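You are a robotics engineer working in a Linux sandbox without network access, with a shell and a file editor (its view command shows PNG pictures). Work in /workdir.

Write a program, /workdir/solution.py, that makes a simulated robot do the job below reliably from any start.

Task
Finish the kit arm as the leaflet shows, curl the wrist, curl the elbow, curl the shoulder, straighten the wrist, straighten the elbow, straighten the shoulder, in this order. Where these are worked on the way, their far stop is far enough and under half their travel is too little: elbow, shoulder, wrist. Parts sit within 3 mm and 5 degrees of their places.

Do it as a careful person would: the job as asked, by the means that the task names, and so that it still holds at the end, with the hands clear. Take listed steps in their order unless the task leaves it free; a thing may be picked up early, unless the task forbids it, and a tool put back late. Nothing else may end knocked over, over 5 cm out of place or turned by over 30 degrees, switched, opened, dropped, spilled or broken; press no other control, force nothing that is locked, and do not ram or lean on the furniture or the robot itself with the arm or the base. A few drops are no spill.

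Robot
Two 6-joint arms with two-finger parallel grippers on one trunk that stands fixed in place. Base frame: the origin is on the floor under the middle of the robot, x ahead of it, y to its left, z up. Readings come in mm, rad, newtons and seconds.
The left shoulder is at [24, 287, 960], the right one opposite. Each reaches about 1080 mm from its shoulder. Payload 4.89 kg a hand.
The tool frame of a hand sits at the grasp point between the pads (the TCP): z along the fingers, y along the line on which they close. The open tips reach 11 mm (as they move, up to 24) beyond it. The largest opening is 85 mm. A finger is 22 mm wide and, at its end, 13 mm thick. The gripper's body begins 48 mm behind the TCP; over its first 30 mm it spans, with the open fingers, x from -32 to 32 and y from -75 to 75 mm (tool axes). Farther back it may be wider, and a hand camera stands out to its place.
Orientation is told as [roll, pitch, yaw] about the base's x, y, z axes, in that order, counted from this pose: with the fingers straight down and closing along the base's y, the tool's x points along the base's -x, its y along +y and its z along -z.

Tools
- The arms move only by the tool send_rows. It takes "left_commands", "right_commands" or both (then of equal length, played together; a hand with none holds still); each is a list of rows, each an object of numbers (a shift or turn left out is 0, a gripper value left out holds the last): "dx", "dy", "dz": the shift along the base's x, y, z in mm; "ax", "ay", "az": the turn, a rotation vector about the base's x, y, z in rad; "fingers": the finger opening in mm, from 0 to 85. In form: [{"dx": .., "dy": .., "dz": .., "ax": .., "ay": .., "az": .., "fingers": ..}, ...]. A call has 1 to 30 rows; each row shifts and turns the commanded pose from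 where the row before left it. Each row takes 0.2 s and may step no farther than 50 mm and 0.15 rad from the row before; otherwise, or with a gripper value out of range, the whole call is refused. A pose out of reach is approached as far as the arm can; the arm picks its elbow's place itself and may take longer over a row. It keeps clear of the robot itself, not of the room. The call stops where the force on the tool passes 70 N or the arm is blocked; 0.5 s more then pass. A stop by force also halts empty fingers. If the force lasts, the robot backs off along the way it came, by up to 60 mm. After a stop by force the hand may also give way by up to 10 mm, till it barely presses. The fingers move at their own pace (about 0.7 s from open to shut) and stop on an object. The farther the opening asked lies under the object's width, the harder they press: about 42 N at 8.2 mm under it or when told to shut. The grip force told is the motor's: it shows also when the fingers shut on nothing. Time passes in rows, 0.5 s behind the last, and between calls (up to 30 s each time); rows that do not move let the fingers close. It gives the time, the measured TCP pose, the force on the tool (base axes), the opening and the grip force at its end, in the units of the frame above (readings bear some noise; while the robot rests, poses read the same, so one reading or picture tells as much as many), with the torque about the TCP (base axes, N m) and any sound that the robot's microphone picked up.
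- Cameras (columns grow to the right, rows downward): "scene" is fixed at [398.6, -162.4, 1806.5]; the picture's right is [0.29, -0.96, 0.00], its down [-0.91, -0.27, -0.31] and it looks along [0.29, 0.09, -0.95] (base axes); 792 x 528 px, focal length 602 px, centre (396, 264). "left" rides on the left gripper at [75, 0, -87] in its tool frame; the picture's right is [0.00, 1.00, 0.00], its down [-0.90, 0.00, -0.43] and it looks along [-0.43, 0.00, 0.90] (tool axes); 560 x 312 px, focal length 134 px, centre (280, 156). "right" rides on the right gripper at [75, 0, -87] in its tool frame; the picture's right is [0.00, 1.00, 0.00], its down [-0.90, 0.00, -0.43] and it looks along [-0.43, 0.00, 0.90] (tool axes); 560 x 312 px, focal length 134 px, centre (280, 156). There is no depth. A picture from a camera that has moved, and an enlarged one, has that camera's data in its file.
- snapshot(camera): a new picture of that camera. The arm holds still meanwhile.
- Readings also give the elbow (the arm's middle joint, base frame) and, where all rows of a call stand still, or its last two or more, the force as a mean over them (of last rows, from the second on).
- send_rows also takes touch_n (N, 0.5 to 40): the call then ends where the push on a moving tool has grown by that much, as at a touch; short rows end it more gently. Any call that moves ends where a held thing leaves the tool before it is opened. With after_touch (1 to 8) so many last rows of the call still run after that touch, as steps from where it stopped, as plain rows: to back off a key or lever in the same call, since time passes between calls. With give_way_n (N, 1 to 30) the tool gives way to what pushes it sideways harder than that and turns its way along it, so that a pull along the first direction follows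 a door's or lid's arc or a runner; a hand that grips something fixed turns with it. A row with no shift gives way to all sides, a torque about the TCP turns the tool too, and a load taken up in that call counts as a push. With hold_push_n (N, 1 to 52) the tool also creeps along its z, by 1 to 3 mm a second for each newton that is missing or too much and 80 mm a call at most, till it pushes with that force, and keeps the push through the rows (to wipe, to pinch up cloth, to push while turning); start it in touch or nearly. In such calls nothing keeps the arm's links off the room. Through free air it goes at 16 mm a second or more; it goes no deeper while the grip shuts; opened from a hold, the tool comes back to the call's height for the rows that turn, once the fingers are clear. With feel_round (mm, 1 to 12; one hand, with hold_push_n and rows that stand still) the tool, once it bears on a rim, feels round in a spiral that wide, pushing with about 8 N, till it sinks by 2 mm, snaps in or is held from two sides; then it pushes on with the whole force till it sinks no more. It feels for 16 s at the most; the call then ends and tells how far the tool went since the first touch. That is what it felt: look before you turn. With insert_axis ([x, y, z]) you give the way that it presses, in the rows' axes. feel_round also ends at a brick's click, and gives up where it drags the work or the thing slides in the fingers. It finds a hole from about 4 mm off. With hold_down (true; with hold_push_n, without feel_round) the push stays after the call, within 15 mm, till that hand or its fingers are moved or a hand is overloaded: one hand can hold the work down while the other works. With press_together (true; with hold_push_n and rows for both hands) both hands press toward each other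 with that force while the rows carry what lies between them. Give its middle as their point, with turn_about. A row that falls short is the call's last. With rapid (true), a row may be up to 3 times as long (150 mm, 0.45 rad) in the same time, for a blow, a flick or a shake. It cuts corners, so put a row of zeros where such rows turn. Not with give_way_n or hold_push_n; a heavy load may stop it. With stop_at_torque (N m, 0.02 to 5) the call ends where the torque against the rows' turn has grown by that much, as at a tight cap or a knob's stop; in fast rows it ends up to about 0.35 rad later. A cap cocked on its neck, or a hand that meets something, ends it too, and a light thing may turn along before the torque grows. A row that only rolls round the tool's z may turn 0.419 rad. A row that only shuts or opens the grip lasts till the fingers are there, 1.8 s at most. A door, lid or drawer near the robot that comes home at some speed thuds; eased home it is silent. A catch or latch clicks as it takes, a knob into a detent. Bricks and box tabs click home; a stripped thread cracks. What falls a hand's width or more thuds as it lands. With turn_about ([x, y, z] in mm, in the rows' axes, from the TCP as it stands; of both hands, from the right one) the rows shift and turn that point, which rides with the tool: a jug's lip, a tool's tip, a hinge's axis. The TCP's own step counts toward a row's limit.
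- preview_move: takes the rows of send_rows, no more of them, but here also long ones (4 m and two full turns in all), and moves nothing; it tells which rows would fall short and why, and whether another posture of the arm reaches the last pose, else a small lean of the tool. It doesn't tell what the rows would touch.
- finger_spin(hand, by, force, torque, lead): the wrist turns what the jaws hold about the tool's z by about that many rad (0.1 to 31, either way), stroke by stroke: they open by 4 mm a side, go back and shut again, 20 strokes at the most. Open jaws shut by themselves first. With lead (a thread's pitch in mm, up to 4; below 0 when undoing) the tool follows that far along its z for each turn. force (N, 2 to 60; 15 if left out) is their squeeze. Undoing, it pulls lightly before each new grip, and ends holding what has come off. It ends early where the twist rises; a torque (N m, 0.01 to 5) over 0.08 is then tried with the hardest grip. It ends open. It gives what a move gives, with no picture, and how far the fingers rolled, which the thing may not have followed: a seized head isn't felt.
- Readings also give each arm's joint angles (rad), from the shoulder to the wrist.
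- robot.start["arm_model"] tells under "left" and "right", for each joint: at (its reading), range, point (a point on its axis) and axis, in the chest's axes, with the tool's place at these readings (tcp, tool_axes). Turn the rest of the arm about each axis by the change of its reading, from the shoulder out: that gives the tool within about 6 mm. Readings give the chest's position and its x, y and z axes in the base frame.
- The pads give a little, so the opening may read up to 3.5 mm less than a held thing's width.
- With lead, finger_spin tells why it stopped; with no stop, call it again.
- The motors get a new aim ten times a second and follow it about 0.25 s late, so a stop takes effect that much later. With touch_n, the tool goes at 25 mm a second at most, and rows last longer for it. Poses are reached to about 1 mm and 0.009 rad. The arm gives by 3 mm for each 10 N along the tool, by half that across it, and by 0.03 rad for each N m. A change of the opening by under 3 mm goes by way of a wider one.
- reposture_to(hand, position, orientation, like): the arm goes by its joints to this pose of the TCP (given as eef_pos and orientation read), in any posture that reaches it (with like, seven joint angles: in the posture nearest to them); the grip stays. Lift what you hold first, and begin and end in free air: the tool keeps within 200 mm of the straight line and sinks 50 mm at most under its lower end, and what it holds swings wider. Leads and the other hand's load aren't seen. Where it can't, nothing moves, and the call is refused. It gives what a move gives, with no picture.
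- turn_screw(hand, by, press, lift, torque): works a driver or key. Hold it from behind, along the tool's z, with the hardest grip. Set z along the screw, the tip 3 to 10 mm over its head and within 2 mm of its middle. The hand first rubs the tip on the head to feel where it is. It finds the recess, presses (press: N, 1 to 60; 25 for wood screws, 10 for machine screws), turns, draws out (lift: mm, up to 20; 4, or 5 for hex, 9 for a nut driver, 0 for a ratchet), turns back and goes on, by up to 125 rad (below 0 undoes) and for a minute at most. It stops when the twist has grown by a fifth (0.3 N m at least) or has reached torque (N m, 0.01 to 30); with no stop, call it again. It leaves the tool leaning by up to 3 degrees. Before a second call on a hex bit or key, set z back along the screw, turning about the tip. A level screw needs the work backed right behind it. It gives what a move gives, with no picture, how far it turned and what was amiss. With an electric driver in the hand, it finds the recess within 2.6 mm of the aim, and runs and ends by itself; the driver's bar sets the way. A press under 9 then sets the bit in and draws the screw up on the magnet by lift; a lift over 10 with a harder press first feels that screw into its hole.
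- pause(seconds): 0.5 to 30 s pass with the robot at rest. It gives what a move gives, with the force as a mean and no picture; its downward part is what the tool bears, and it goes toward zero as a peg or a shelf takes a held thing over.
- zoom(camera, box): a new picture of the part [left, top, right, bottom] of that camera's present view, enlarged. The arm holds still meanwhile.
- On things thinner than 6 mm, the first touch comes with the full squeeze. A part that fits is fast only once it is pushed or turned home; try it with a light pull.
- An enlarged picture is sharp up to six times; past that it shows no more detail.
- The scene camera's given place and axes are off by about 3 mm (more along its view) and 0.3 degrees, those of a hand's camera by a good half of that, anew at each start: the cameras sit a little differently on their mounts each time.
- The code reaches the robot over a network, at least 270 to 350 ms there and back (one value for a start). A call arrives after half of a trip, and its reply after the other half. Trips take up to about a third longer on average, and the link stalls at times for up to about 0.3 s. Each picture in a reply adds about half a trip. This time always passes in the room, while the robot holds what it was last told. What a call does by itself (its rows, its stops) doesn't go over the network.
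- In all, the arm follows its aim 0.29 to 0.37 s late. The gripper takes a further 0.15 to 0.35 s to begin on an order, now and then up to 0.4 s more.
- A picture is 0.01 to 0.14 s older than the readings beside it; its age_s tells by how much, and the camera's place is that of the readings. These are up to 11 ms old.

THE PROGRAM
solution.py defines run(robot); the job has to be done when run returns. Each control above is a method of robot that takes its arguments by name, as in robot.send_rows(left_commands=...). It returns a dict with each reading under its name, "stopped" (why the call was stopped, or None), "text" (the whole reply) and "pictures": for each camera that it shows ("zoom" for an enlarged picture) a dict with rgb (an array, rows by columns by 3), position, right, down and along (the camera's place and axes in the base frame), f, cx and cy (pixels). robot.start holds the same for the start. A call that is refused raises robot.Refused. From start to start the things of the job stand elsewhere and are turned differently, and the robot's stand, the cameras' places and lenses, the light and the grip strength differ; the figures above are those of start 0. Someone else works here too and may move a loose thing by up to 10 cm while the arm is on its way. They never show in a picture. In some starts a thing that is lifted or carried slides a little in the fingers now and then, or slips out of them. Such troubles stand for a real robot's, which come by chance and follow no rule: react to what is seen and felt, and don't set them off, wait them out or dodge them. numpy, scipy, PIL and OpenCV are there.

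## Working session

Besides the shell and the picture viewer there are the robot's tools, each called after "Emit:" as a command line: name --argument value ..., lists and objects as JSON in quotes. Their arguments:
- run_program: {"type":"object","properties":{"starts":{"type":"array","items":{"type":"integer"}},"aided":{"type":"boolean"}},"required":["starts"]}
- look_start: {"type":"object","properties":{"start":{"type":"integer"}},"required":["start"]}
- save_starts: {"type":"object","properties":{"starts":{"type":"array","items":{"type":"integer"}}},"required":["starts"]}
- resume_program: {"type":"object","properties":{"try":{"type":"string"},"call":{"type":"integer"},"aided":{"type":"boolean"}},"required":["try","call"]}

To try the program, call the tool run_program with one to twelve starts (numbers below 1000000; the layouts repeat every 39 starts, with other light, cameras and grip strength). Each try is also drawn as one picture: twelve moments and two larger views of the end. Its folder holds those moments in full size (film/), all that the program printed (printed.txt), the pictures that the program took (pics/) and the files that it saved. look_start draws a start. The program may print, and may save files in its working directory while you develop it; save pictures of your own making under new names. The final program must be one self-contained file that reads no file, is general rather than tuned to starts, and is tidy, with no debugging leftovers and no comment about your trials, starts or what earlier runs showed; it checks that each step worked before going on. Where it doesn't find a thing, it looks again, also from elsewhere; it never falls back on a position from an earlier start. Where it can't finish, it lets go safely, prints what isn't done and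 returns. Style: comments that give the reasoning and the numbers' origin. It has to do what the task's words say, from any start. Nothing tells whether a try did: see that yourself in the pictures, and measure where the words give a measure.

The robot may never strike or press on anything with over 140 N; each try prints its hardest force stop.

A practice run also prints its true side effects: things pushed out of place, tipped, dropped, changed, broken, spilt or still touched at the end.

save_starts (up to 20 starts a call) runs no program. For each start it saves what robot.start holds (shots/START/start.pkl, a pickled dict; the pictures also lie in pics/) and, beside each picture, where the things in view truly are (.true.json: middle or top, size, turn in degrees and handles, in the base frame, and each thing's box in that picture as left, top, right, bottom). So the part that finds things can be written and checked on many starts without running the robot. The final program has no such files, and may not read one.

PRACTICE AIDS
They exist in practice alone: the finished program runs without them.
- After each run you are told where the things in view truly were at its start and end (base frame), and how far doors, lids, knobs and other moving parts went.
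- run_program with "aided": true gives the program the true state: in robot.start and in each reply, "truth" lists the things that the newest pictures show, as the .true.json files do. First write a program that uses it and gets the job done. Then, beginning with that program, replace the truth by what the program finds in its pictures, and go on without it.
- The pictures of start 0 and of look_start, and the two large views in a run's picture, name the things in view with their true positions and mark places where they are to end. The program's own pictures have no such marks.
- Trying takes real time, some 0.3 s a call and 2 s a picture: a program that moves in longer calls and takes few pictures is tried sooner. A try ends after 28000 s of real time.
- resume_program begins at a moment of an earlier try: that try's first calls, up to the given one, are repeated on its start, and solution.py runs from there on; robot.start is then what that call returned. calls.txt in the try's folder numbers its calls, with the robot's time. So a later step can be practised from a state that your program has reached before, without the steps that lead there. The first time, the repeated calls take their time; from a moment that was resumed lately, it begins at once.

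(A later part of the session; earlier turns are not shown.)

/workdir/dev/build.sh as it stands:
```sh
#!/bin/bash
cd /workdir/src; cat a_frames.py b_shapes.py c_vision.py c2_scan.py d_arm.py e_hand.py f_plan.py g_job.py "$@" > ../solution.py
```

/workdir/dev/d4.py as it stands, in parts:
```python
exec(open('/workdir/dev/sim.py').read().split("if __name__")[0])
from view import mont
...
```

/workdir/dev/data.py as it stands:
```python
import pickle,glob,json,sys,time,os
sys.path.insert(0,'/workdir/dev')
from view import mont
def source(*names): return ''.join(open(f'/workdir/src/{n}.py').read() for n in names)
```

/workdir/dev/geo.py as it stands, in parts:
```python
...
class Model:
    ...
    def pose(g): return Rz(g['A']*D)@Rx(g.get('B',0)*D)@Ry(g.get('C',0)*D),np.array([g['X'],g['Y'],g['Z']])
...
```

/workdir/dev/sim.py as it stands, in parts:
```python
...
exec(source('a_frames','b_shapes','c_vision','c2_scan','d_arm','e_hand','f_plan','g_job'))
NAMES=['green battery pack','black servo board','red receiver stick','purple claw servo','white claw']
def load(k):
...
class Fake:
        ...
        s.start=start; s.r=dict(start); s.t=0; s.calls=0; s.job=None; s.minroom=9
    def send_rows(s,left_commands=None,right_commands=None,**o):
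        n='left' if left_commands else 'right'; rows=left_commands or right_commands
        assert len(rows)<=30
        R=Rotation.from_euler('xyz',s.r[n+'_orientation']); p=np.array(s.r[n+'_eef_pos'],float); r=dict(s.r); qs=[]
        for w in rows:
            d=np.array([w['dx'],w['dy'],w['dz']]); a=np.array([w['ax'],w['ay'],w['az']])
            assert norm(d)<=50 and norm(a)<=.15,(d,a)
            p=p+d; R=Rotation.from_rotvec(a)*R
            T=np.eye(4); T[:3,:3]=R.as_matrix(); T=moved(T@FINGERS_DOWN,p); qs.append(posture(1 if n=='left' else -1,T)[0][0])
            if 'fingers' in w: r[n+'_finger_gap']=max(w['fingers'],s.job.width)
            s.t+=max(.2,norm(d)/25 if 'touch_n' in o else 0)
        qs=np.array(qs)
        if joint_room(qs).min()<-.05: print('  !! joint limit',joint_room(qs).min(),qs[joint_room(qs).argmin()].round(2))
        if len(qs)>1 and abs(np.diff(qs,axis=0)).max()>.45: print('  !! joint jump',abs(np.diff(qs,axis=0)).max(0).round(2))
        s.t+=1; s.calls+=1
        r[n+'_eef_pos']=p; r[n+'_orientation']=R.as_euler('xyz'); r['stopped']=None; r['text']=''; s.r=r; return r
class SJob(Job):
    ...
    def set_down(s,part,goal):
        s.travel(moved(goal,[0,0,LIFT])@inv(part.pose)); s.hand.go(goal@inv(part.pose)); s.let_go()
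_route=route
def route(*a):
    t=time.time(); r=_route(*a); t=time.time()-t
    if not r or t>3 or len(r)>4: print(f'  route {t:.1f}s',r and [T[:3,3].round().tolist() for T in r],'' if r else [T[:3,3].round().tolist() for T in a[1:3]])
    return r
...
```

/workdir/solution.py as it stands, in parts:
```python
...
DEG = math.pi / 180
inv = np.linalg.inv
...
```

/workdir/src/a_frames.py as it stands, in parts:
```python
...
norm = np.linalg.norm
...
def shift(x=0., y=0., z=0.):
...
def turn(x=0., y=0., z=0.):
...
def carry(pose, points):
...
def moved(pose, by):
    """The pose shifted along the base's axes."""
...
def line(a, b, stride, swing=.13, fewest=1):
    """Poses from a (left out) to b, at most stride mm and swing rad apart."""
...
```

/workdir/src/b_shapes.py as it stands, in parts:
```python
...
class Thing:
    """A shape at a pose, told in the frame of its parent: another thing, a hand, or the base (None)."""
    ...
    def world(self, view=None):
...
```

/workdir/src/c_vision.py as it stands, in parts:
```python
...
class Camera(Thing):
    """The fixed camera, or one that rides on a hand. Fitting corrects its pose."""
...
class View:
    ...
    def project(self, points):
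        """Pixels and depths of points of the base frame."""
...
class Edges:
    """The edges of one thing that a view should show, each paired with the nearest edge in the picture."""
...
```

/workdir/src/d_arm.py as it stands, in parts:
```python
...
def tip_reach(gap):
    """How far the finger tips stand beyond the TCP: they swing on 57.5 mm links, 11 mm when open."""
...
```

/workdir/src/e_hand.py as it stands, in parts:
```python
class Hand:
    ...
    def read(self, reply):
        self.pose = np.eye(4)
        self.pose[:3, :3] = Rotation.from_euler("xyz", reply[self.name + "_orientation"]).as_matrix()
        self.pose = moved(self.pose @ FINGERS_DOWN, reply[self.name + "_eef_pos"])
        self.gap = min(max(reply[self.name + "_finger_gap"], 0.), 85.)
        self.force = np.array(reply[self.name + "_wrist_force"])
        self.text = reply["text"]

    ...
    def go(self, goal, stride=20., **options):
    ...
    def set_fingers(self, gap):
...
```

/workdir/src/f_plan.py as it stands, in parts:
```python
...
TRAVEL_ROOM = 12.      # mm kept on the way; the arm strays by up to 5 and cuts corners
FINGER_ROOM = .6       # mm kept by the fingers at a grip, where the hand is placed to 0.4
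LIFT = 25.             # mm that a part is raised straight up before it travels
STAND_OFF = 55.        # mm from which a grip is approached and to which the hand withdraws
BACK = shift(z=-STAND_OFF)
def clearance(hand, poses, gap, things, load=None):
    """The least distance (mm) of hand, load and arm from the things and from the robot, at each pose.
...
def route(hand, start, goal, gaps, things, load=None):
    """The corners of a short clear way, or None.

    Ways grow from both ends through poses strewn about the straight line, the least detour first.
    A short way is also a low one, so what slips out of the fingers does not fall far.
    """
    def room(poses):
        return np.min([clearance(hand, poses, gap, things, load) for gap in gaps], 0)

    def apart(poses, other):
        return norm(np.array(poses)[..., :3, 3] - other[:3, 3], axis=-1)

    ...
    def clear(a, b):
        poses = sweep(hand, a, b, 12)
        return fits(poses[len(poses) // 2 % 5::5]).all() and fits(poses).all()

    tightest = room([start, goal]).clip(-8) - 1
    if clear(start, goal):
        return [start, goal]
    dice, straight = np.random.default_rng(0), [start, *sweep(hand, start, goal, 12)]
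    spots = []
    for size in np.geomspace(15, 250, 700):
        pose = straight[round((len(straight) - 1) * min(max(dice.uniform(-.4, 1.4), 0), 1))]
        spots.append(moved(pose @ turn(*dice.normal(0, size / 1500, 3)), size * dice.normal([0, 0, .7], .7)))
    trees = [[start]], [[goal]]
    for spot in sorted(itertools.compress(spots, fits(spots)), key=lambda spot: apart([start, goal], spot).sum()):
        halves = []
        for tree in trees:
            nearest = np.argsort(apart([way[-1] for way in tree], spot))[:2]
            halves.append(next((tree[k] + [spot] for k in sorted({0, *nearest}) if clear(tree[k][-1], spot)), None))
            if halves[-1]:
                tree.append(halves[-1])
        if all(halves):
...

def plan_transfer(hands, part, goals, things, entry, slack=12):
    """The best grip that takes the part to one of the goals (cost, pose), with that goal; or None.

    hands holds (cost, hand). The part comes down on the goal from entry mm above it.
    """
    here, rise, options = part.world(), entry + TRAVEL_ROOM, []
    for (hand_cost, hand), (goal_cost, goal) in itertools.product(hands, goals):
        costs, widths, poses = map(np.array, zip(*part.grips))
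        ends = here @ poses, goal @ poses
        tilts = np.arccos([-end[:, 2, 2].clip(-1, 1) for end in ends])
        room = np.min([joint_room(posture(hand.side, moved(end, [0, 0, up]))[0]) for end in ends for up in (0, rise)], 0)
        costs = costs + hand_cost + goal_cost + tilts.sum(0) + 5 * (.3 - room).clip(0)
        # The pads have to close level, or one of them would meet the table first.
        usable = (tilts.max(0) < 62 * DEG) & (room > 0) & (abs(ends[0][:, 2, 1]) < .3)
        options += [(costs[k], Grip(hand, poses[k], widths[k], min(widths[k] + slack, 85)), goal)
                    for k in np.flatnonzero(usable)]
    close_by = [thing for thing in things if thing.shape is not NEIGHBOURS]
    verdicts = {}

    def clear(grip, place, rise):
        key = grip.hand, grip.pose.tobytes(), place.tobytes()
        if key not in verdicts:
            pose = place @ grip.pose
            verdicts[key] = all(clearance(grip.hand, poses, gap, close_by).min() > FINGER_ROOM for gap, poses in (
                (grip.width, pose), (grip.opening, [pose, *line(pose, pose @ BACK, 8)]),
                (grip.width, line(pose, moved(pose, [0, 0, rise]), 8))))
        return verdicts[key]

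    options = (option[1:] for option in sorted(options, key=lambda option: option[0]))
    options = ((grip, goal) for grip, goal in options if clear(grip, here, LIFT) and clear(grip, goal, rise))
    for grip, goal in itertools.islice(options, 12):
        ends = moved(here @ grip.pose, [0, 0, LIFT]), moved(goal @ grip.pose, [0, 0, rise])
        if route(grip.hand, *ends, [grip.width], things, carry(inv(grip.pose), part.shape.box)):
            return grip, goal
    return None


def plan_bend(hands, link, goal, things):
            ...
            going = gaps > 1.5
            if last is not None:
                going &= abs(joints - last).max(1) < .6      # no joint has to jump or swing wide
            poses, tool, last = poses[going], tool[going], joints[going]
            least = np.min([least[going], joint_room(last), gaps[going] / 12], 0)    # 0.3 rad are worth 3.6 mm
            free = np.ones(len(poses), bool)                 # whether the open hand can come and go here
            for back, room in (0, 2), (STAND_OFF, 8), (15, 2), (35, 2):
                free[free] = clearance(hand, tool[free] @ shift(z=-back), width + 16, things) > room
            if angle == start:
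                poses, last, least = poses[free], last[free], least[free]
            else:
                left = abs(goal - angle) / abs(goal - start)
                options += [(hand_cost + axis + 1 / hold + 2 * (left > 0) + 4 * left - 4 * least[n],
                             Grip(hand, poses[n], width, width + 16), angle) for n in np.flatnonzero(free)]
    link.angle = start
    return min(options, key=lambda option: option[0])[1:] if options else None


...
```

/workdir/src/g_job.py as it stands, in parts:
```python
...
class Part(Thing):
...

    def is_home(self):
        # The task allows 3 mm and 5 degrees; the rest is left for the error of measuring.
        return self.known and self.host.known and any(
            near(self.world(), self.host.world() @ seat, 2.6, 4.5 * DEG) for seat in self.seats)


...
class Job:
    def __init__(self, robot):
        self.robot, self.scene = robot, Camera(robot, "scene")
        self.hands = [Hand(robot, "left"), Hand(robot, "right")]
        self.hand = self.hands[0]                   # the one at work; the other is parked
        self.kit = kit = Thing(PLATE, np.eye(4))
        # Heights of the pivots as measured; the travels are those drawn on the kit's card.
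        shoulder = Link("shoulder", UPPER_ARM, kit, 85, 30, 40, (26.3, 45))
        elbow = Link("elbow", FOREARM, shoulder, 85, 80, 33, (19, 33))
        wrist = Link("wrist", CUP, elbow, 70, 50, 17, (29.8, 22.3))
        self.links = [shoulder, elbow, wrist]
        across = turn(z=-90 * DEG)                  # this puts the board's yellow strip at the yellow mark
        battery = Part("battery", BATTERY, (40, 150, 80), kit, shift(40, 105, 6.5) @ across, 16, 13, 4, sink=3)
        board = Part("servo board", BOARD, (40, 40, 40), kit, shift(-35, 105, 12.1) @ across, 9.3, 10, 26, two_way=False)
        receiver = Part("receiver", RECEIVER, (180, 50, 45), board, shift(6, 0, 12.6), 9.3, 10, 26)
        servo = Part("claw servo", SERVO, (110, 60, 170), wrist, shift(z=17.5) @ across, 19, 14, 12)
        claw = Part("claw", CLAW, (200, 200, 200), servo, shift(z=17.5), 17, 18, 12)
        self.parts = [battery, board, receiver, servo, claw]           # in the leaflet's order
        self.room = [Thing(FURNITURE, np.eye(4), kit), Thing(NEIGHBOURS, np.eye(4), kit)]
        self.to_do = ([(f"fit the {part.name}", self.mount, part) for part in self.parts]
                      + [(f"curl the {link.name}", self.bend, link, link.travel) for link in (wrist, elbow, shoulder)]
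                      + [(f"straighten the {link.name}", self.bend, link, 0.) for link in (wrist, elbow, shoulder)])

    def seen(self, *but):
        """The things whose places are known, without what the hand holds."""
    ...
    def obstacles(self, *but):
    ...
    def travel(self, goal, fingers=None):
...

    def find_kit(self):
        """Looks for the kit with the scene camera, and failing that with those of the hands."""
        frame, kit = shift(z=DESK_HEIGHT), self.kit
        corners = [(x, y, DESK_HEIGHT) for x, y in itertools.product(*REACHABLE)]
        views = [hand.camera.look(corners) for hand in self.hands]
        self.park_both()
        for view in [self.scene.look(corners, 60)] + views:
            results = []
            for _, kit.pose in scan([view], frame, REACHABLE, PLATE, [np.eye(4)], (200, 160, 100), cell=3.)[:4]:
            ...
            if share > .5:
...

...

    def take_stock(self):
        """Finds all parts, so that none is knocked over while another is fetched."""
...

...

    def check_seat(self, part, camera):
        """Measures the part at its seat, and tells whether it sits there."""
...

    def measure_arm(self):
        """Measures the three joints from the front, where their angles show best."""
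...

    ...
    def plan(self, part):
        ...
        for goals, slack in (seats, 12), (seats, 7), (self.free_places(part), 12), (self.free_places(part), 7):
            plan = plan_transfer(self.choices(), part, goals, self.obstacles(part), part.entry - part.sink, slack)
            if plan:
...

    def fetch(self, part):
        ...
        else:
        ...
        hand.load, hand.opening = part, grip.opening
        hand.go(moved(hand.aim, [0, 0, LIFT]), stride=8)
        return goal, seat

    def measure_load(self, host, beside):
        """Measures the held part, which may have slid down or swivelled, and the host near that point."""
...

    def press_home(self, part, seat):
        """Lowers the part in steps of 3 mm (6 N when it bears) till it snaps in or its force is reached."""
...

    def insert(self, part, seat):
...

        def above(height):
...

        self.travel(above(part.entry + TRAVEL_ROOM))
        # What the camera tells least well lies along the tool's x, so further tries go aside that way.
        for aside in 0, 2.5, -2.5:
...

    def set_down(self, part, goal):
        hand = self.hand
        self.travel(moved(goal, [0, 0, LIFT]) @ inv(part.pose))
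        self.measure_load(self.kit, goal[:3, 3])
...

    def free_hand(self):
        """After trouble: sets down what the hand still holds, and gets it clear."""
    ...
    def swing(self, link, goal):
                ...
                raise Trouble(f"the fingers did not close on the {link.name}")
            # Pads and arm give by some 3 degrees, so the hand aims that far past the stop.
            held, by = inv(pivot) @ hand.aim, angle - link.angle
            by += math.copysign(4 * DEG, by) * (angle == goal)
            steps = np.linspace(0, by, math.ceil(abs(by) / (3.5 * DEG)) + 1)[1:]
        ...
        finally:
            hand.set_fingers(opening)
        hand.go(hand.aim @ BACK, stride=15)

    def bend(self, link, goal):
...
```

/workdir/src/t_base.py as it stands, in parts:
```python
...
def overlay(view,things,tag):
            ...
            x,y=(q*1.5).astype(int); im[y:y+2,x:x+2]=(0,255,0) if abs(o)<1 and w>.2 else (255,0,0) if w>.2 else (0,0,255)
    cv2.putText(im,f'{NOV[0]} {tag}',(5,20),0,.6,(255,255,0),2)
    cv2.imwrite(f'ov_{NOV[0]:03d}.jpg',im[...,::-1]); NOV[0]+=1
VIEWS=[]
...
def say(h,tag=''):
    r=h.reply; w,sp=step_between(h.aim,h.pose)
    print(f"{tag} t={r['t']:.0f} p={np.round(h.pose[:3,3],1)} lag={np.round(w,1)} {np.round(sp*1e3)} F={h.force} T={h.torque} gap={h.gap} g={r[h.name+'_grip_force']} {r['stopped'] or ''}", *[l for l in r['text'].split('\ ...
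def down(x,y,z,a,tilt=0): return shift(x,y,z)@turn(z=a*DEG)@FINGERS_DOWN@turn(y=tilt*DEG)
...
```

```bash
cd /workdir; python - <<'E'
s=open('src/f_plan.py').read()
s=s.replace('''LIFT = 25.             # mm that a part is raised straight up before it travels
''','''CRUISE = 62.           # mm over the table: above the tallest loose part, wherever it may have been pushed
OVERSHOOT = 4 * DEG    # pads and arm give by some 3 degrees, so the hand aims this far past a joint's stop
''')
s=s.replace('''    for size in np.geomspace(15, 250, 700):''','''    for size in np.geomspace(20, 260, 250):''')
s=s.replace('''        spots.append(moved(pose @ turn(*dice.normal(0, size / 1500, 3)), size * dice.normal([0, 0, .7], .7)))
''','''        x, y, z = dice.normal(0, .8 * size, 3)
        spots.append(moved(pose @ turn(*dice.normal(0, size / 1500, 3)), [x, y, abs(z)]))
''')
s=s.replace("strewn about the straight line","strewn over the straight line")
s=s.replace('''    direct''','''    direct''')
s=s.replace('''    straight''','''    straight''')
s=s.replace('''def plan_transfer(hands, part, goals, things, entry, slack=12):
    """The best grip that takes the part to one of the goals (cost, pose), with that goal; or None.

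    hands holds (cost, hand). The part comes down on the goal from entry mm above it.
    """
    here, rise, options = part.world(), entry + TRAVEL_ROOM, []
''','''def plan_transfer(hands, part, goals, things, slack):
    """The best grip that takes the part to one of the goals (cost, pose), with that goal; or None.

    hands holds (cost, hand). The fingers open by slack mm more than the part's width.
    """
    here, options = part.world(), []
''')
s=s.replace("moved(end, [0, 0, up]))[0]) for end in ends for up in (0, rise)], 0)","moved(end, [0, 0, up]))[0]) for end in ends for up in (0, 30)], 0)")
s=s.replace("    def clear(grip, place, rise):","    def clear(grip, place):")
s=s.replace("(grip.width, line(pose, moved(pose, [0, 0, rise]), 8))))","(grip.width, line(pose, part.over(place) @ grip.pose, 8))))")
s=s.replace("if clear(grip, here, LIFT) and clear(grip, goal, rise))","if clear(grip, here) and clear(grip, goal))")
s=s.replace("ends = moved(here @ grip.pose, [0, 0, LIFT]), moved(goal @ grip.pose, [0, 0, rise])","ends = part.over(here) @ grip.pose, part.over(goal) @ grip.pose")
s=s.replace('''            if angle == start:
                poses, last''','''            if angle == goal:
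                link.angle = goal + math.copysign(OVERSHOOT, goal - start)
                free[free] = clearance(hand, link.world() @ poses[free], width, others) > -2
            if angle == start:
                poses, last''')
open('src/f_plan.py','w').write(s)

s=open('src/g_job.py').read()
s=s.replace("self.obstacles(part), part.entry - part.sink, slack)","self.obstacles(part), slack)")
s=s.replace('''    def is_home(self):''','''    def over(self, place):
        """The pose straight above that place from which, or to which, it travels."""
        host = self.host
        while host.parent:
            host = host.parent
        height = carry(place, self.shape.box)[:, 2].min() - host.pose[2, 3]
        return moved(place, [0, 0, max(CRUISE - height, self.entry + TRAVEL_ROOM)])

    def is_home(self):''')
s=s.replace("hand.go(moved(hand.aim, [0, 0, LIFT]), stride=8)","hand.go(part.over(part.world()) @ inv(part.pose), stride=10)")
s=s.replace("        self.travel(above(part.entry + TRAVEL_ROOM))\n","        self.travel(part.over(part.host.world() @ seat @ shift(z=part.sink)) @ inv(part.pose))\n        hand.go(above(part.entry + TRAVEL_ROOM), stride=10)\n")
s=s.replace("self.travel(moved(goal, [0, 0, LIFT]) @ inv(part.pose))","self.travel(part.over(goal) @ inv(part.pose))")
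s=s.replace('''            # Pads and arm give by some 3 degrees, so the hand aims that far past the stop.
''','').replace("math.copysign(4 * DEG, by)","math.copysign(OVERSHOOT, by)")
open('src/g_job.py','w').write(s)
s=open('dev/sim.py').read()
s=s.replace("if not r or t>3 or len(r)>4:","if not r or t>8:").replace("s.travel(moved(goal,[0,0,LIFT])@inv(part.pose))","s.travel(part.over(goal)@inv(part.pose))")
open('dev/sim.py','w').write(s)
E
export OMP_NUM_THREADS=1 OPENBLAS_NUM_THREADS=1; (timeout 550 python dev/sim.py "[4,10,0,1,2,9,12]" > /tmp/a.txt 2>&1 &  timeout 550 python dev/sim.py "[11,16,7,6,13,15,19]" > /tmp/b.txt 2>&1; wait); cat /tmp/a.txt /tmp/b.txt
```

```text
== 4 [819.0, -112.0, 827.0] [0.71, -0.71, 0.0]
   battery:l w37 t[10, 10] h12/0 REGRIP; battery:l w68 t[30, 30] h4/7; servo board:l w60 t[10, 10] h5/0; receiver:l w36 t[10, 10] h5/6; claw servo:r w12 t[0, 0] h9/0; claw:r w19 t[0, 0] h12/0; wr:l w30 50; el:l w19 80; sh:l w26 30; wr:r w22 0; el:r w33 0; sh:r w26 0
   robot 338s calls 124 cpu 62
== 10 [508.0, 50.0, 827.0] [1.0, 0.0, 0.0]
   battery:l w37 t[0, 0] h9/0; servo board:l w46 t[0, 0] h7/0; receiver:l w16 t[0, 0] h2/0; claw servo:r w12 t[0, 0] h9/0; claw:r w19 t[0, 0] h12/0; wr:r w30 44; wr:r w22 50; el:r w33 80; sh:r w45 30; wr:r w22 0; el:r w33 0; sh:l w26 0
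   robot 312s calls 116 cpu 46
== 0 [808.0, -50.0, 827.0] [1.0, 0.0, 0.0]
   battery:l w37 t[10, 10] h7/-0; servo board:l w60 t[20, 20] h4/-7; receiver:l w16 t[0, 0] h2/-0; claw servo:r w12 t[10, 10] h7/-0; claw:r w19 t[10, 10] h7/-0; wr:r w30 50; el:r w19 80; sh:r w26 30; wr:r w22 0; el:r w33 0; sh:r w26 0
   robot 300s calls 114 cpu 38
== 1 [571.0, -76.0, 827.0] [0.71, -0.71, 0.0]
   battery:l w37 t[0, 0] h9/0; servo board:l w46 t[0, 0] h4/0; receiver:l w36 t[10, 10] h5/-6; claw servo:l w12 t[0, 0] h9/0; claw:l w19 t[0, 0] h12/0; wr:l w30 50; el:l w33 80; sh:l w26 30; wr:l w22 0; el:l w33 0; sh:l w26 0
   robot 281s calls 107 cpu 50
== 2 [642.0, -6.0, 827.0] [0.71, -0.71, 0.0]
   battery:l w37 t[10, 10] h7/0; servo board:l w46 t[10, 10] h5/0; receiver:l w16 t[0, 0] h2/0; claw servo:l w12 t[0, 0] h9/0; claw:l w19 t[0, 0] h12/0; wr:l w30 50; el:l w19 80; sh:l w26 30; wr:l w22 0; el:l w33 0; sh:l w26 0
   robot 270s calls 107 cpu 40
== 9 [558.0, 0.0, 827.0] [1.0, 0.0, 0.0]
   battery:l w37 t[0, 0] h9/0; servo board:l w60 t[30, 30] h5/-6; receiver:l w16 t[0, 0] h2/-0; claw servo:l w12 t[0, 0] h9/0; claw:l w19 t[0, 0] h12/0; wr:r w30 50; el:r w33 80; sh:r w26 30; wr:r w22 0; el:r w33 0; sh:r w26 0
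   robot 289s calls 109 cpu 50
== 12 [658.0, 0.0, 827.0] [1.0, 0.0, 0.0]
   battery:l w37 t[0, 0] h9/0; servo board:l w46 t[10, 10] h5/-0; receiver:l w16 t[0, 0] h2/0; claw servo:r w12 t[0, 0] h9/0; claw:r w19 t[0, 0] h12/0; wr:r w30 50; el:r w19 80; sh:r w26 30; wr:r w22 0; el:r w33 0; sh:r w26 0
   robot 299s calls 112 cpu 27
== 11 [819.0, -41.0, 827.0] [0.71, -0.71, 0.0]
  !! joint limit -0.21530104503593286 [0.32 1.18 0.03 0.99 1.68 2.68]
   battery:l w68 t[20, 20] h5/6; servo board:l w46 t[20, 20] h5/0 REGRIP; servo board:l w46 t[0, 0] h7/0; receiver:l w16 t[0, 0] h2/0; claw servo:r w12 t[10, 10] h7/-0; claw:r w19 t[10, 10] h12/0; wr:l w30 50; el:l w19 80; sh:l w26 30; wr:l w22 0; el:r w33 0; sh:r w26 0
   robot 345s calls 126 cpu 57
== 16 [819.0, -41.0, 827.0] [0.71, -0.71, 0.0]
  !! joint limit -0.21530104503597447 [0.32 1.18 0.03 0.99 1.68 2.68]
   battery:l w68 t[20, 20] h5/6; servo board:l w46 t[0, 0] h7/0; receiver:l w16 t[0, 0] h2/0; claw servo:l w23 t[20, 20] h5/-0; claw:l w34 t[20, 20] h12/0; wr:l w30 50; el:l w19 80; sh:l w26 30; wr:l w22 0; el:r w33 0; sh:r w26 0
   robot 299s calls 115 cpu 35
== 7 [748.0, -41.0, 827.0] [0.71, -0.71, 0.0]
   battery:l w68 t[10, 10] h7/0; servo board:l w60 t[0, 0] h5/0; receiver:l w36 t[10, 10] h5/-6; claw servo:l w12 t[0, 0] h9/0; claw:l w19 t[10, 10] h12/-0; wr:l w30 50; el:l w19 80; sh:l w26 30; wr:l w22 0; el:l w33 0; sh:l w26 0
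   robot 283s calls 109 cpu 48
== 6 [748.0, -112.0, 827.0] [0.71, -0.71, 0.0]
   battery:l w68 t[10, 10] h7/0; servo board:l w46 t[0, 0] h7/0; receiver:l w16 t[0, 0] h2/0; claw servo:r w12 t[0, 0] h9/0; claw:r w19 t[0, 0] h12/0; wr:l w30 50; el:l w19 80; sh:l w26 30; wr:l w22 0; el:r w33 0; sh:r w26 0
   robot 308s calls 112 cpu 33
== 13 [748.0, -41.0, 827.0] [0.71, -0.71, 0.0]
   battery:l w68 t[10, 10] h7/0; servo board:l w46 t[0, 0] h7/0; receiver:l w16 t[0, 0] h2/0; claw servo:l w12 t[0, 0] h9/0; claw:l w19 t[10, 10] h12/-0; wr:l w30 50; el:l w19 80; sh:l w26 30; wr:l w22 0; el:l w33 0; sh:l w26 0
   robot 289s calls 109 cpu 51
== 15 [708.0, -50.0, 827.0] [1.0, 0.0, 0.0]
   battery:l w37 t[0, 0] h5/0; servo board:l w60 t[20, 20] h5/-0; receiver:r w36 t[20, 20] h5/6; claw servo:r w12 t[0, 0] h9/0; claw:r w19 t[0, 0] h12/0; wr:r w30 50; el:r w19 80; sh:r w26 30; wr:r w22 0; el:r w33 0; sh:r w26 0
   robot 287s calls 111 cpu 40
== 19 [558.0, 0.0, 827.0] [1.0, 0.0, 0.0]
   battery:l w37 t[0, 0] h9/0; servo board:r w60 t[10, 10] h5/0; receiver:r w36 t[10, 10] h5/6; claw servo:r w12 t[0, 0] h9/0; claw:r w19 t[0, 0] h12/0; wr:r w30 50; el:r w33 80; sh:r w26 30; wr:r w22 0; el:r w33 0; sh:r w26 0
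   robot 286s calls 111 cpu 35
```

```bash
cd /workdir; sed -i "s/print('  !! joint limit',/print('  !! joint limit',[f.name for f in __import__('traceback').extract_stack()][-7:-1],joint_room(qs).round(2),/" dev/sim.py; python dev/sim.py "[16]"
```

```text
== 16 [819.0, -41.0, 827.0] [0.71, -0.71, 0.0]
  !! joint limit ['work', 'bend', 'swing', 'go', 'follow', 'send'] [ 0.23  0.14  0.03 -0.22] -0.21530104503597447 [0.32 1.18 0.03 0.99 1.68 2.68]
   battery:l w68 t[20, 20] h5/6; servo board:l w46 t[0, 0] h7/0; receiver:l w16 t[0, 0] h2/0; claw servo:l w23 t[20, 20] h5/-0; claw:l w34 t[20, 20] h12/0; wr:l w30 50; el:l w19 80; sh:l w26 30; wr:l w22 0; el:r w33 0; sh:r w26 0
   robot 299s calls 115 cpu 39
```

```bash
cd /workdir; python - <<'E'
s=open('src/g_job.py').read()
s=s.replace('''            hand.set_fingers(opening)
        hand.go(hand.aim @ BACK, stride=15)
''','''            hand.set_fingers(opening)
        hand.go(link.world() @ grip @ BACK, stride=12)
''')
open('src/g_job.py','w').write(s)
E
cat > src/t_dev.py <<'E'


# ======== development wrapper (not part of the final program)
import pickle, time, sys, traceback, io
LOG=[None]; TRUTH={}; CLOCK=[0,0]; NOV=[0]; JOB=[None]; LAST={}
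NAMES={'battery':'green battery pack','servo board':'black servo board','receiver':'red receiver stick','claw servo':'purple claw servo','claw':'white claw'}
def log(*a):
    if LOG[0] is None: LOG[0]=open('log.txt','w')
    print(f'[{CLOCK[1]} {CLOCK[0]:.0f}s]',*a,file=LOG[0],flush=True)
def fmt(T): return ' '.join(f'{v:.1f}' for v in T[:3,3])+' | '+' '.join(f'{v:.1f}' for v in Rotation.from_matrix(T[:3,:3]).as_rotvec(degrees=True))
def versus(p):
    t=TRUTH.get(NAMES.get(getattr(p,'name','')))
    if not t: return ''
    W=p.world(); m=carry(W,p.shape.middle); y=math.degrees(math.atan2(W[1,0],W[0,0]))
    return f"err {np.round(m-t['centre'],1)} yaw {((y-t['yaw']+90)%180-90):.1f} tilt {math.degrees(math.acos(np.clip(W[2,2],-1,1))):.0f}/{t.get('tilt')}"
def overlay(view,things,tag):
    im=(255*(view.rgb/255.)**.7).astype(np.uint8); k=840/im.shape[1]; im=cv2.resize(im,None,fx=k,fy=k,interpolation=cv2.INTER_CUBIC)
    for t in things:
        e=Edges(t,view,list(things),.4)
        if not e.count: continue
        for q,o,w in zip(view.project(e.points)[0],e.offsets,e.trust):
            x,y=(q*k).astype(int); im[y:y+2,x:x+2]=(0,255,0) if abs(o)<max(1,.3*e.scale) and w>.2 else (255,0,0) if w>.2 else (0,0,255)
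    cv2.putText(im,f'{NOV[0]} {tag}',(5,20),0,.6,(255,255,0),2)
    cv2.imwrite(f'ov_{NOV[0]:03d}.jpg',im[...,::-1]); NOV[0]+=1
class Spy:
    def __init__(s,r): s.r=r; s.start=r.start; s.Refused=r.Refused
    def __getattr__(s,n):
        def call(**k):
            r=getattr(s.r,n)(**k); CLOCK[1]+=1; CLOCK[0]=r.get('t',CLOCK[0])
            for t in r.get('truth',[]): TRUTH[t['name']]=t
            if n=='send_rows':
                h='left' if 'left_commands' in k else 'right'; rows=k[h+'_commands']
                extra=[l for l in r['text'].split('\n') if not l.startswith(('t:','left_','right_','chest','left joints','right joints','truth'))]
                log('    .',h[0],len(rows),{a:b for a,b in k.items() if 'commands' not in a} or '',rows[0].get('fingers',''),r[h+'_eef_pos'],'F',r[h+'_wrist_force'],'T',r[h+'_ft_torque'],'gap',r[h+'_finger_gap'],r[h+'_grip_force'],r['stopped'] or '',' '.join(extra)[:200])
            return r
        return call
SHAPES={k:v for k,v in list(globals().items()) if isinstance(v,Shape)}
class Pk(pickle.Pickler):
    def persistent_id(s,o):
        if isinstance(o,Shape):
            for k,v in SHAPES.items():
                if v is o: return k
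        if isinstance(o,Spy): return 'robot'
        if isinstance(o,list) and len(o)>500: return 'list'
        if isinstance(o,dict) and 'rgb' in o: return 'lens'
        if isinstance(o,np.ndarray) and o.dtype==np.float32 and o.ndim==3: return 'smooth'
def snap(tag,*objs):
    with open(f'snap_{CLOCK[1]:03d}_{tag}.pkl','wb') as f: Pk(f).dump(objs)
_look=Camera.look
def look(s,*a):
    v=_look(s,*a); LAST['views']=LAST.get('views',[])+[v]; return v
Camera.look=look
_fit=fit
def fit(things,views,free,others=(),reach=2.):
    r=_fit(things,views,free,others,reach); LAST['share']=r; LAST['things']=things; return r
_search=Job.search
def search(s,part,views,area,rests,*a,**k):
    t=time.time(); r=_search(s,part,views,area,rests,*a,**k)
    log('  search',part.name,f'{time.time()-t:.1f}s',[(round(float(m),2),*carry(s.kit.pose@p,part.shape.middle).round().astype(int).tolist(),round(float(p[2,2]),1)) for m,p in r[:4]],'true',TRUTH.get(NAMES[part.name],{}).get('centre'))
    return r
Job.search=search
def wrap(name,after,draw=False):
    f=getattr(Job,name)
    def g(s,*a,**k):
        LAST['views']=[]; t=time.process_time(); mine=LAST['views']; r=err=None; n0=NOV[0]; load=s.hand.load
        try:
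            r=f(s,*a,**k); return r
        except Exception as e:
            err=e; raise
        finally:
            try:
                if draw and LAST['views']:
                    things=s.seen()+[p for p in [s.hand.load,*a] if isinstance(p,Part) and p not in s.seen()]
                    things=list(dict.fromkeys(things+[t for t in LAST.get('things',[]) if not t.screened]))
                    for v in LAST['views'][-6:]: overlay(v,things,name+' '+' '.join(getattr(x,'name','') for x in a if hasattr(x,'name')))
                    snap(name,LAST['views'],things,s.kit,s.hand)
                    LAST['views']=[]
                log(name,*[x.name for x in a if hasattr(x,'name')],'->',f'FAIL {err!r}' if err else '',after(s,r,*a) if not(err and not draw) else '',f'share {LAST.get("share",0):.2f} ov{n0}-{NOV[0]-1}' if draw else '',f'cpu {time.process_time()-t:.0f}')
            except Exception: log(traceback.format_exc())
    setattr(Job,name,g)
def kit_text(s,*a):
    t=TRUTH.get('shoulder'); return f"kit {fmt(s.kit.pose)} true {t and t['pivot']} cam {fmt(inv(s.hand.camera.told)@s.hand.camera.pose)}"
def plan_text(s,r,part):
    g=r[0]; tl=[round(math.degrees(math.acos(np.clip(-(T@g.pose)[2,2],-1,1)))) for T in (part.world(),r[1])]
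    hold=(inv(g.pose)@shift(z=part.grip_height))[:3,3]
    return f"{g.hand.name} w{g.width:.0f}/{g.opening:.0f} t{tl} h{tip_reach(g.width)-hold[2]:.1f}/{hold[0]:.0f}{' REGRIP' if r[2] is None else ''}"
def angles(s,*a): return 'angles '+' '.join(f"{l.angle/DEG:.1f}/{TRUTH.get(l.name,{}).get('now')}" for l in s.links)
wrap('find_kit',kit_text,True); wrap('survey',kit_text,True)
wrap('take_stock',lambda s,r:'; '.join(f'{p.name} {p.known} {versus(p)}' for p in s.parts),True)
wrap('inspect',lambda s,r,p,*a:f'{r} {versus(p)}',True); wrap('locate',lambda s,r,p:versus(p),True)
wrap('confirm',lambda s,r,p:f'{r} {versus(p)}',True); wrap('plan',plan_text)
wrap('fetch',lambda s,r,p:LAST.update(held=p.pose) or f'gap {s.hand.gap}')
wrap('measure_load',lambda s,r,*a:f"moved {fmt(inv(LAST['held'])@s.hand.load.pose)} {versus(s.hand.load)} {angles(s)} kit {fmt(s.kit.pose)}",True)
wrap('press_home',lambda s,r,p,seat:f'{r} at {fmt(inv(seat)@p.world())}')
wrap('check_seat',lambda s,r,p,c:f'{r} at {fmt(inv(min(p.seats,key=lambda q:norm(q-p.pose)))@p.pose)} {versus(p)}',True)
wrap('measure_arm',angles,True); wrap('swing',angles); wrap('free_hand',lambda *a:''); wrap('mount',lambda *a:''); wrap('set_down',lambda *a:'')
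_pb=plan_bend
def plan_bend(hands,link,goal,things):
    r=_pb(hands,link,goal,things)
    if r: log(f"  bend plan {link.name} {r[0].hand.name} w{r[0].width:.0f} to {r[1]/DEG:.0f} z={np.round(r[0].pose[:3,2],2)}")
    return r
_print=print
def print(*a,**k):
    if 'file' not in k: log('PRINT',*a)
    _print(*a,**k)
_run=run
def run(robot):
    for t in robot.start.get('truth',[]): TRUTH[t['name']]=t
    t=time.time()
    try: _run(Spy(robot))
    except Exception: log(traceback.format_exc()); raise
    finally: log(f'real {time.time()-t:.0f} cpu {time.process_time():.0f}')
E
cat > dev/lg.sh <<'E'
#!/bin/bash
# lg.sh RUNGLOB [all]
for d in /workdir/runs/$1*; do echo "== $d"; if [ -n "$2" ]; then cut -c1-260 $d/log.txt; else grep -v '^\[[0-9 s]*\]     \.' $d/log.txt | cut -c1-300; fi; done
E
chmod +x dev/lg.sh; dev/build.sh t_dev.py; python -c "import solution"
```

```text
(no output)
```

Emit:
run_program --starts '[2]' --aided true

```text
start 2: the program ran to its end; ended at 1619 s after 669 calls; force stops 0; side effects: none; picture: runs/015_start2/film.png
truly, at the start (base frame, mm): green battery pack middle [531.0, 77.0, 751.0], turned -118.0 degrees; black servo board middle [684.0, 242.0, 751.0], turned 161.0 degrees; red receiver stick middle [454.0, 49.0, 750.0], turned -106.0 degrees; purple claw servo middle [598.0, 110.0, 758.0], turned 117.0 degrees; white claw middle [457.0, -20.0, 768.0], turned 111.0 degrees; wrist middle [642.0, -6.0, 997.0], turned to 0.0 degrees (shut 0.0, open 50.0); elbow middle [642.0, -6.0, 948.0], turned to 0.0 degrees (shut 0.0, open 80.0); shoulder middle [642.0, -6.0, 872.0], turned to 0.0 degrees (shut 0.0, open 30.0)
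truly, at the end (base frame, mm): green battery pack middle [744.0, 41.0, 757.0], turned -135.0 degrees; black servo board middle [692.0, 93.0, 763.0], turned -135.0 degrees; red receiver stick middle [687.0, 89.0, 775.0], turned -135.0 degrees; purple claw servo middle [514.0, -134.0, 757.0], turned 46.0 degrees; white claw middle [533.0, -114.0, 762.0], turned -134.0 degrees; wrist middle [642.0, -6.0, 997.0], turned to 2.6 degrees (shut 0.0, open 50.0); elbow middle [642.0, -6.0, 948.0], turned to 0.0 degrees (shut 0.0, open 80.0); shoulder middle [642.0, -6.0, 872.0], turned to 0.0 degrees (shut 0.0, open 30.0); kit arm leaflet middle [810.0, -140.0, 875.0], turned -139.0 degrees
truly, parts that move: wrist turns from 0 (shut) to 50 (open) degrees: 0 at the start, 0 to 6.4 on the way, 2.6 at the end; elbow turns from 0 (shut) to 80 (open) degrees: 0 at the start, 0 to 1 on the way, 0 at the end; shoulder turns from 0 (shut) to 30 (open) degrees: 0 at the start, 0 to 1.3 on the way, 0 at the end
the battery looks different each time
the claw servo does not go in
the claw servo does not go in
the claw servo does not go in
the claw servo does not go in
the left hand was stopped: stopped in row 7 (left hand): the held thing left the tool; the commanded pose is now the measured one
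the claw looks different each time
the claw does not sit in its place
the claw is no longer where it was
the claw is not to be seen
the claw is not to be seen
there is no way to grip the claw
there is no way to grip the claw
there is no way to grip the claw
there is no way to grip the claw
stopped: the claw could not be fitted
not done: fit the claw, curl the wrist, curl the elbow, curl the shoulder, straighten the wrist, straighten the elbow, straighten the shoulder
```

```bash
cd /workdir; dev/lg.sh 015 | head -75
```

```text
== /workdir/runs/015_start2
[5 6s] Traceback (most recent call last):
  File "solution.py", line 1477, in g
    snap(name,LAST['views'],things,s.kit,s.hand)
    ~~~~^^^^^^^^^^^^^^^^^^^^^^^^^^^^^^^^^^^^^^^^
  File "solution.py", line 1449, in snap
    with open(f'snap_{CLOCK[1]:03d}_{tag}.pkl','wb') as f: Pk(f).dump(objs)
                                                           ~~~~~~~~~~^^^^^^
_pickle.PicklingError: Can't pickle <class '<run_path>.View'>: import of module '<run_path>' failed

[11 6s]   search battery 7.2s [(1.8, 525, 72, 751, 1.0), (1.79, 525, 72, 751, 1.0), (0.7, 693, 290, 750, 1.0), (0.66, 693, 290, 750, 1.0)] true [531.0, 77.0, 751.0]
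[11 6s]   search servo board 7.8s [(1.62, 679, 237, 750, 1.0), (1.17, 679, 237, 750, 1.0), (0.71, 675, 224, 750, 1.0), (0.68, 645, 264, 750, 1.0)] true [684.0, 242.0, 751.0]
[11 6s]   search receiver 4.9s [(1.76, 448, 44, 748, 1.0), (1.73, 448, 44, 748, 1.0), (0.86, 570, -102, 748, 1.0), (0.73, 450, -30, 748, 1.0)] true [454.0, 49.0, 750.0]
[11 6s]   search claw servo 3.8s [(1.6, 592, 104, 757, 1.0), (1.59, 592, 104, 757, 1.0), (0.89, 453, -20, 757, 1.0), (0.79, 453, -33, 757, 1.0)] true [598.0, 110.0, 758.0]
[11 6s]   search claw 7.9s [(1.66, 451, -26, 767, 1.0), (1.63, 451, -26, 767, 1.0), (0.84, 526, -38, 767, 1.0), (0.78, 427, -132, 767, 1.0)] true [457.0, -20.0, 768.0]
[11 6s] Traceback (most recent call last):
  File "solution.py", line 1477, in g
    snap(name,LAST['views'],things,s.kit,s.hand)
    ~~~~^^^^^^^^^^^^^^^^^^^^^^^^^^^^^^^^^^^^^^^^
  File "solution.py", line 1449, in snap
    with open(f'snap_{CLOCK[1]:03d}_{tag}.pkl','wb') as f: Pk(f).dump(objs)
                                                           ~~~~~~~~~~^^^^^^
_pickle.PicklingError: Can't pickle <class '<run_path>.View'>: import of module '<run_path>' failed

[11 6s] plan battery ->  left w37/49 t[10, 10] h7.0/-0  cpu 1
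[20 78s] Traceback (most recent call last):
  File "solution.py", line 1477, in g
    snap(name,LAST['views'],things,s.kit,s.hand)
    ~~~~^^^^^^^^^^^^^^^^^^^^^^^^^^^^^^^^^^^^^^^^
  File "solution.py", line 1449, in snap
    with open(f'snap_{CLOCK[1]:03d}_{tag}.pkl','wb') as f: Pk(f).dump(objs)
                                                           ~~~~~~~~~~^^^^^^
_pickle.PicklingError: Can't pickle <class '<run_path>.View'>: import of module '<run_path>' failed

[22 87s]   search battery 1.7s [(1.89, 530, 77, 751, 1.0), (1.88, 530, 77, 751, 1.0), (0.46, 531, 75, 751, 1.0), (0.45, 537, 80, 751, 1.0)] true [531.0, 77.0, 751.0]
[22 87s] Traceback (most recent call last):
  File "solution.py", line 1477, in g
    snap(name,LAST['views'],things,s.kit,s.hand)
    ~~~~^^^^^^^^^^^^^^^^^^^^^^^^^^^^^^^^^^^^^^^^
  File "solution.py", line 1449, in snap
    with open(f'snap_{CLOCK[1]:03d}_{tag}.pkl','wb') as f: Pk(f).dump(objs)
                                                           ~~~~~~~~~~^^^^^^
_pickle.PicklingError: Can't pickle <class '<run_path>.View'>: import of module '<run_path>' failed

[22 87s] plan battery ->  left w37/49 t[10, 10] h7.0/0  cpu 1
[24 92s]   search battery 1.2s [(1.88, 530, 76, 751, 1.0), (1.85, 530, 76, 751, 1.0), (0.45, 518, 78, 751, 1.0), (0.44, 519, 78, 751, 1.0)] true [531.0, 77.0, 751.0]
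[24 92s] Traceback (most recent call last):
  File "solution.py", line 1477, in g
    snap(name,LAST['views'],things,s.kit,s.hand)
    ~~~~^^^^^^^^^^^^^^^^^^^^^^^^^^^^^^^^^^^^^^^^
  File "solution.py", line 1449, in snap
    with open(f'snap_{CLOCK[1]:03d}_{tag}.pkl','wb') as f: Pk(f).dump(objs)
                                                           ~~~~~~~~~~^^^^^^
_pickle.PicklingError: Can't pickle <class '<run_path>.View'>: import of module '<run_path>' failed

[24 92s] plan battery ->  left w37/49 t[10, 10] h7.0/-0  cpu 1
[26 102s]   search battery 1.4s [(1.89, 530, 77, 751, 1.0), (1.89, 530, 77, 751, 1.0), (0.5, 526, 68, 751, 1.0), (0.41, 534, 66, 751, 1.0)] true [531.0, 77.0, 751.0]
[26 102s] Traceback (most recent call last):
  File "solution.py", line 1477, in g
    snap(name,LAST['views'],things,s.kit,s.hand)
    ~~~~^^^^^^^^^^^^^^^^^^^^^^^^^^^^^^^^^^^^^^^^
  File "solution.py", line 1449, in snap
    with open(f'snap_{CLOCK[1]:03d}_{tag}.pkl','wb') as f: Pk(f).dump(objs)
                                                           ~~~~~~~~~~^^^^^^
_pickle.PicklingError: Can't pickle <class '<run_path>.View'>: import of module '<run_path>' failed

[26 102s] plan battery ->  left w37/49 t[10, 10] h7.0/0  cpu 1
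[28 112s]   search battery 1.5s [(1.86, 530, 76, 752, 1.0), (1.82, 530, 76, 752, 1.0), (0.54, 514, 80, 751, 1.0), (0.54, 514, 80, 751, 1.0)] true [531.0, 77.0, 751.0]
[28 112s] Traceback (most recent call last):
  File "solution.py", line 1477, in g
    snap(name,LAST['views'],things,s.kit,s.hand)
    ~~~~^^^^^^^^^^^^^^^^^^^^^^^^^^^^^^^^^^^^^^^^
  File "solution.py", line 1449, in snap
    with open(f'snap_{CLOCK[1]:03d}_{tag}.pkl','wb') as f: Pk(f).dump(objs)
                                                           ~~~~~~~~~~^^^^^^
```

```bash
cd /workdir; python - <<'E'
s=open('src/t_dev.py').read()
s=s.replace("        if isinstance(o,Spy): return 'robot'\n","        if isinstance(o,type) and globals().get(o.__name__) is o and o.__module__==Thing.__module__: return o.__name__\n        if isinstance(o,Spy): return 'robot'\n")
open('src/t_dev.py','w').write(s)
E
grep '^\[' runs/015_start2/log.txt | grep -v Traceback > /tmp/l.txt; grep -v '\]     \.' /tmp/l.txt | cut -c1-170 | sed -n '14,75p'
```

```text
[28 112s] fetch battery -> FAIL Trouble('the battery looks different each time')   cpu 29
[28 112s] PRINT the battery looks different each time
[29 117s] free_hand ->    cpu 0
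[29 117s] plan battery ->  left w37/49 t[10, 10] h7.0/-0  cpu 1
[31 126s]   search battery 1.7s [(1.85, 530, 77, 752, 1.0), (1.84, 530, 77, 752, 1.0), (0.51, 527, 69, 752, 1.0), (0.42, 529, 79, 752, 1.0)] true [531.0, 77.0, 751.0]
[31 126s] plan battery ->  left w37/49 t[10, 10] h7.0/-0  cpu 1
[40 144s] fetch battery ->  gap 37.1  cpu 5
[57 172s] press_home battery ->  True at 0.6 -0.1 3.4 | -0.2 0.2 -0.2  cpu 0
[60 175s] mount battery ->    cpu 37
[60 175s] plan servo board ->  left w46/58 t[10, 10] h5.0/0  cpu 0
[62 180s]   search servo board 2.2s [(1.37, 684, 242, 751, 1.0), (1.01, 684, 242, 751, 1.0), (0.64, 680, 251, 751, 1.0), (0.59, 682, 255, 751, 1.0)] true [684.0, 242.0, 7
[62 180s] plan servo board ->  left w46/58 t[10, 10] h5.0/0  cpu 0
[72 199s] fetch servo board ->  gap 46.0  cpu 3
[89 225s] press_home servo board ->  True at -0.4 0.2 0.0 | 0.1 -0.4 -0.1  cpu 0
[92 229s] mount servo board ->    cpu 7
[92 229s] plan receiver ->  left w16/28 t[0, 1] h2.5/0  cpu 2
[94 236s]   search receiver 1.4s [(1.74, 453, 50, 749, 1.0), (1.72, 453, 50, 749, 1.0), (0.48, 453, 47, 749, 1.0), (0.44, 454, 45, 749, 1.0)] true [454.0, 49.0, 750.0]
[94 236s] plan receiver ->  left w16/28 t[0, 1] h2.5/0  cpu 2
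[96 246s]   search receiver 1.1s [(1.69, 453, 48, 749, 1.0), (1.69, 453, 48, 749, 1.0), (0.46, 451, 52, 749, 1.0), (0.44, 458, 51, 749, 1.0)] true [454.0, 49.0, 750.0]
[96 246s] plan receiver ->  left w16/28 t[0, 1] h2.5/0  cpu 2
[101 259s] fetch receiver ->  gap 16.1  cpu 9
[117 284s] press_home receiver ->  True at -0.2 0.0 -0.5 | -0.1 0.2 0.3  cpu 0
[120 288s] mount receiver ->    cpu 12
[120 288s] plan claw servo ->  left w12/24 t[0, 0] h9.0/0  cpu 1
[122 294s]   search claw servo 1.0s [(1.76, 598, 109, 757, 1.0), (1.74, 598, 109, 757, 1.0), (0.57, 605, 107, 757, 1.0), (0.57, 605, 107, 757, 1.0)] true [598.0, 110.0, 7
[122 294s] plan claw servo ->  left w12/24 t[0, 0] h9.0/0  cpu 1
[131 311s] fetch claw servo ->  gap 11.8  cpu 3
[152 344s] press_home claw servo ->  False at -0.3 -0.0 -0.4 | -0.0 -0.1 -0.1  cpu 0
[168 365s] press_home claw servo ->  False at -3.5 -0.0 8.5 | -0.1 -0.1 -0.0  cpu 0
[188 392s] press_home claw servo ->  False at 2.1 -0.1 -0.9 | 0.4 0.2 0.0  cpu 0
[189 394s] PRINT the claw servo does not go in
[195 414s] set_down claw servo ->    cpu 4
[195 414s] free_hand ->    cpu 4
[195 414s] plan claw servo ->  left w12/24 t[0, 0] h9.0/0  cpu 2
[197 418s]   search claw servo 1.2s [(1.65, 534, 79, 756, 1.0), (1.6, 534, 79, 755, 1.0), (0.56, 541, 79, 755, 1.0), (0.48, 528, 80, 755, 1.0)] true [533.0, 78.0, 758.0]
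[197 418s] plan claw servo ->  left w12/24 t[0, 0] h9.0/0  cpu 2
[201 430s] fetch claw servo ->  gap 12.5  cpu 5
[223 467s] press_home claw servo ->  False at -0.4 0.0 0.1 | 0.2 0.1 0.3  cpu 0
[238 489s] press_home claw servo ->  False at -2.0 -0.2 -0.2 | -0.1 0.2 -0.0  cpu 0
[252 510s] press_home claw servo ->  False at 2.6 0.0 0.0 | -0.1 -0.1 -0.2  cpu 0
[253 512s] PRINT the claw servo does not go in
[259 532s] set_down claw servo ->    cpu 4
[259 532s] free_hand ->    cpu 4
[259 532s] plan claw servo ->  left w12/24 t[0, 1] h9.0/0  cpu 2
[261 535s]   search claw servo 1.0s [(1.68, 533, 79, 756, 1.0), (1.6, 533, 79, 756, 1.0), (0.53, 537, 77, 756, 1.0), (0.52, 534, 85, 756, 1.0)] true [533.0, 78.0, 758.0]
[261 535s] plan claw servo ->  left w12/24 t[0, 1] h9.0/0  cpu 1
[270 552s] fetch claw servo ->  gap 12.4  cpu 4
[291 587s] press_home claw servo ->  False at -0.4 0.5 2.6 | 0.2 0.1 0.2  cpu 0
[306 607s] press_home claw servo ->  False at -2.6 0.3 9.3 | 0.1 0.3 -0.3  cpu 0
[325 634s] press_home claw servo ->  False at 2.1 0.1 1.7 | -0.1 0.1 -0.1  cpu 0
[326 636s] PRINT the claw servo does not go in
[332 656s] set_down claw servo ->    cpu 4
[332 656s] free_hand ->    cpu 4
[332 656s] plan claw servo ->  left w12/24 t[0, 1] h9.0/0  cpu 2
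[334 660s]   search claw servo 1.3s [(1.62, 535, 81, 757, 1.0), (1.52, 535, 81, 757, 1.0), (0.59, 542, 81, 757, 1.0), (0.53, 542, 81, 757, 1.0)] true [535.0, 81.0, 758.0]
[334 660s] plan claw servo ->  left w12/24 t[0, 1] h9.0/0  cpu 1
[344 678s] fetch claw servo ->  gap 12.0  cpu 4
[365 713s] press_home claw servo ->  False at -0.0 0.1 1.2 | 0.0 -0.1 -0.0  cpu 0
[385 741s] press_home claw servo ->  False at -1.9 1.1 0.5 | 0.2 -0.1 -0.1  cpu 0
[405 768s] press_home claw servo ->  False at 2.6 -0.2 0.6 | 0.2 -0.1 -0.0  cpu 0
[406 770s] PRINT the claw servo does not go in
[409 783s] set_down claw servo -> FAIL Trouble('the left hand was stopped: stopped in row 7 (left hand): the held thing left the tool; the commanded pose is now the measu
```

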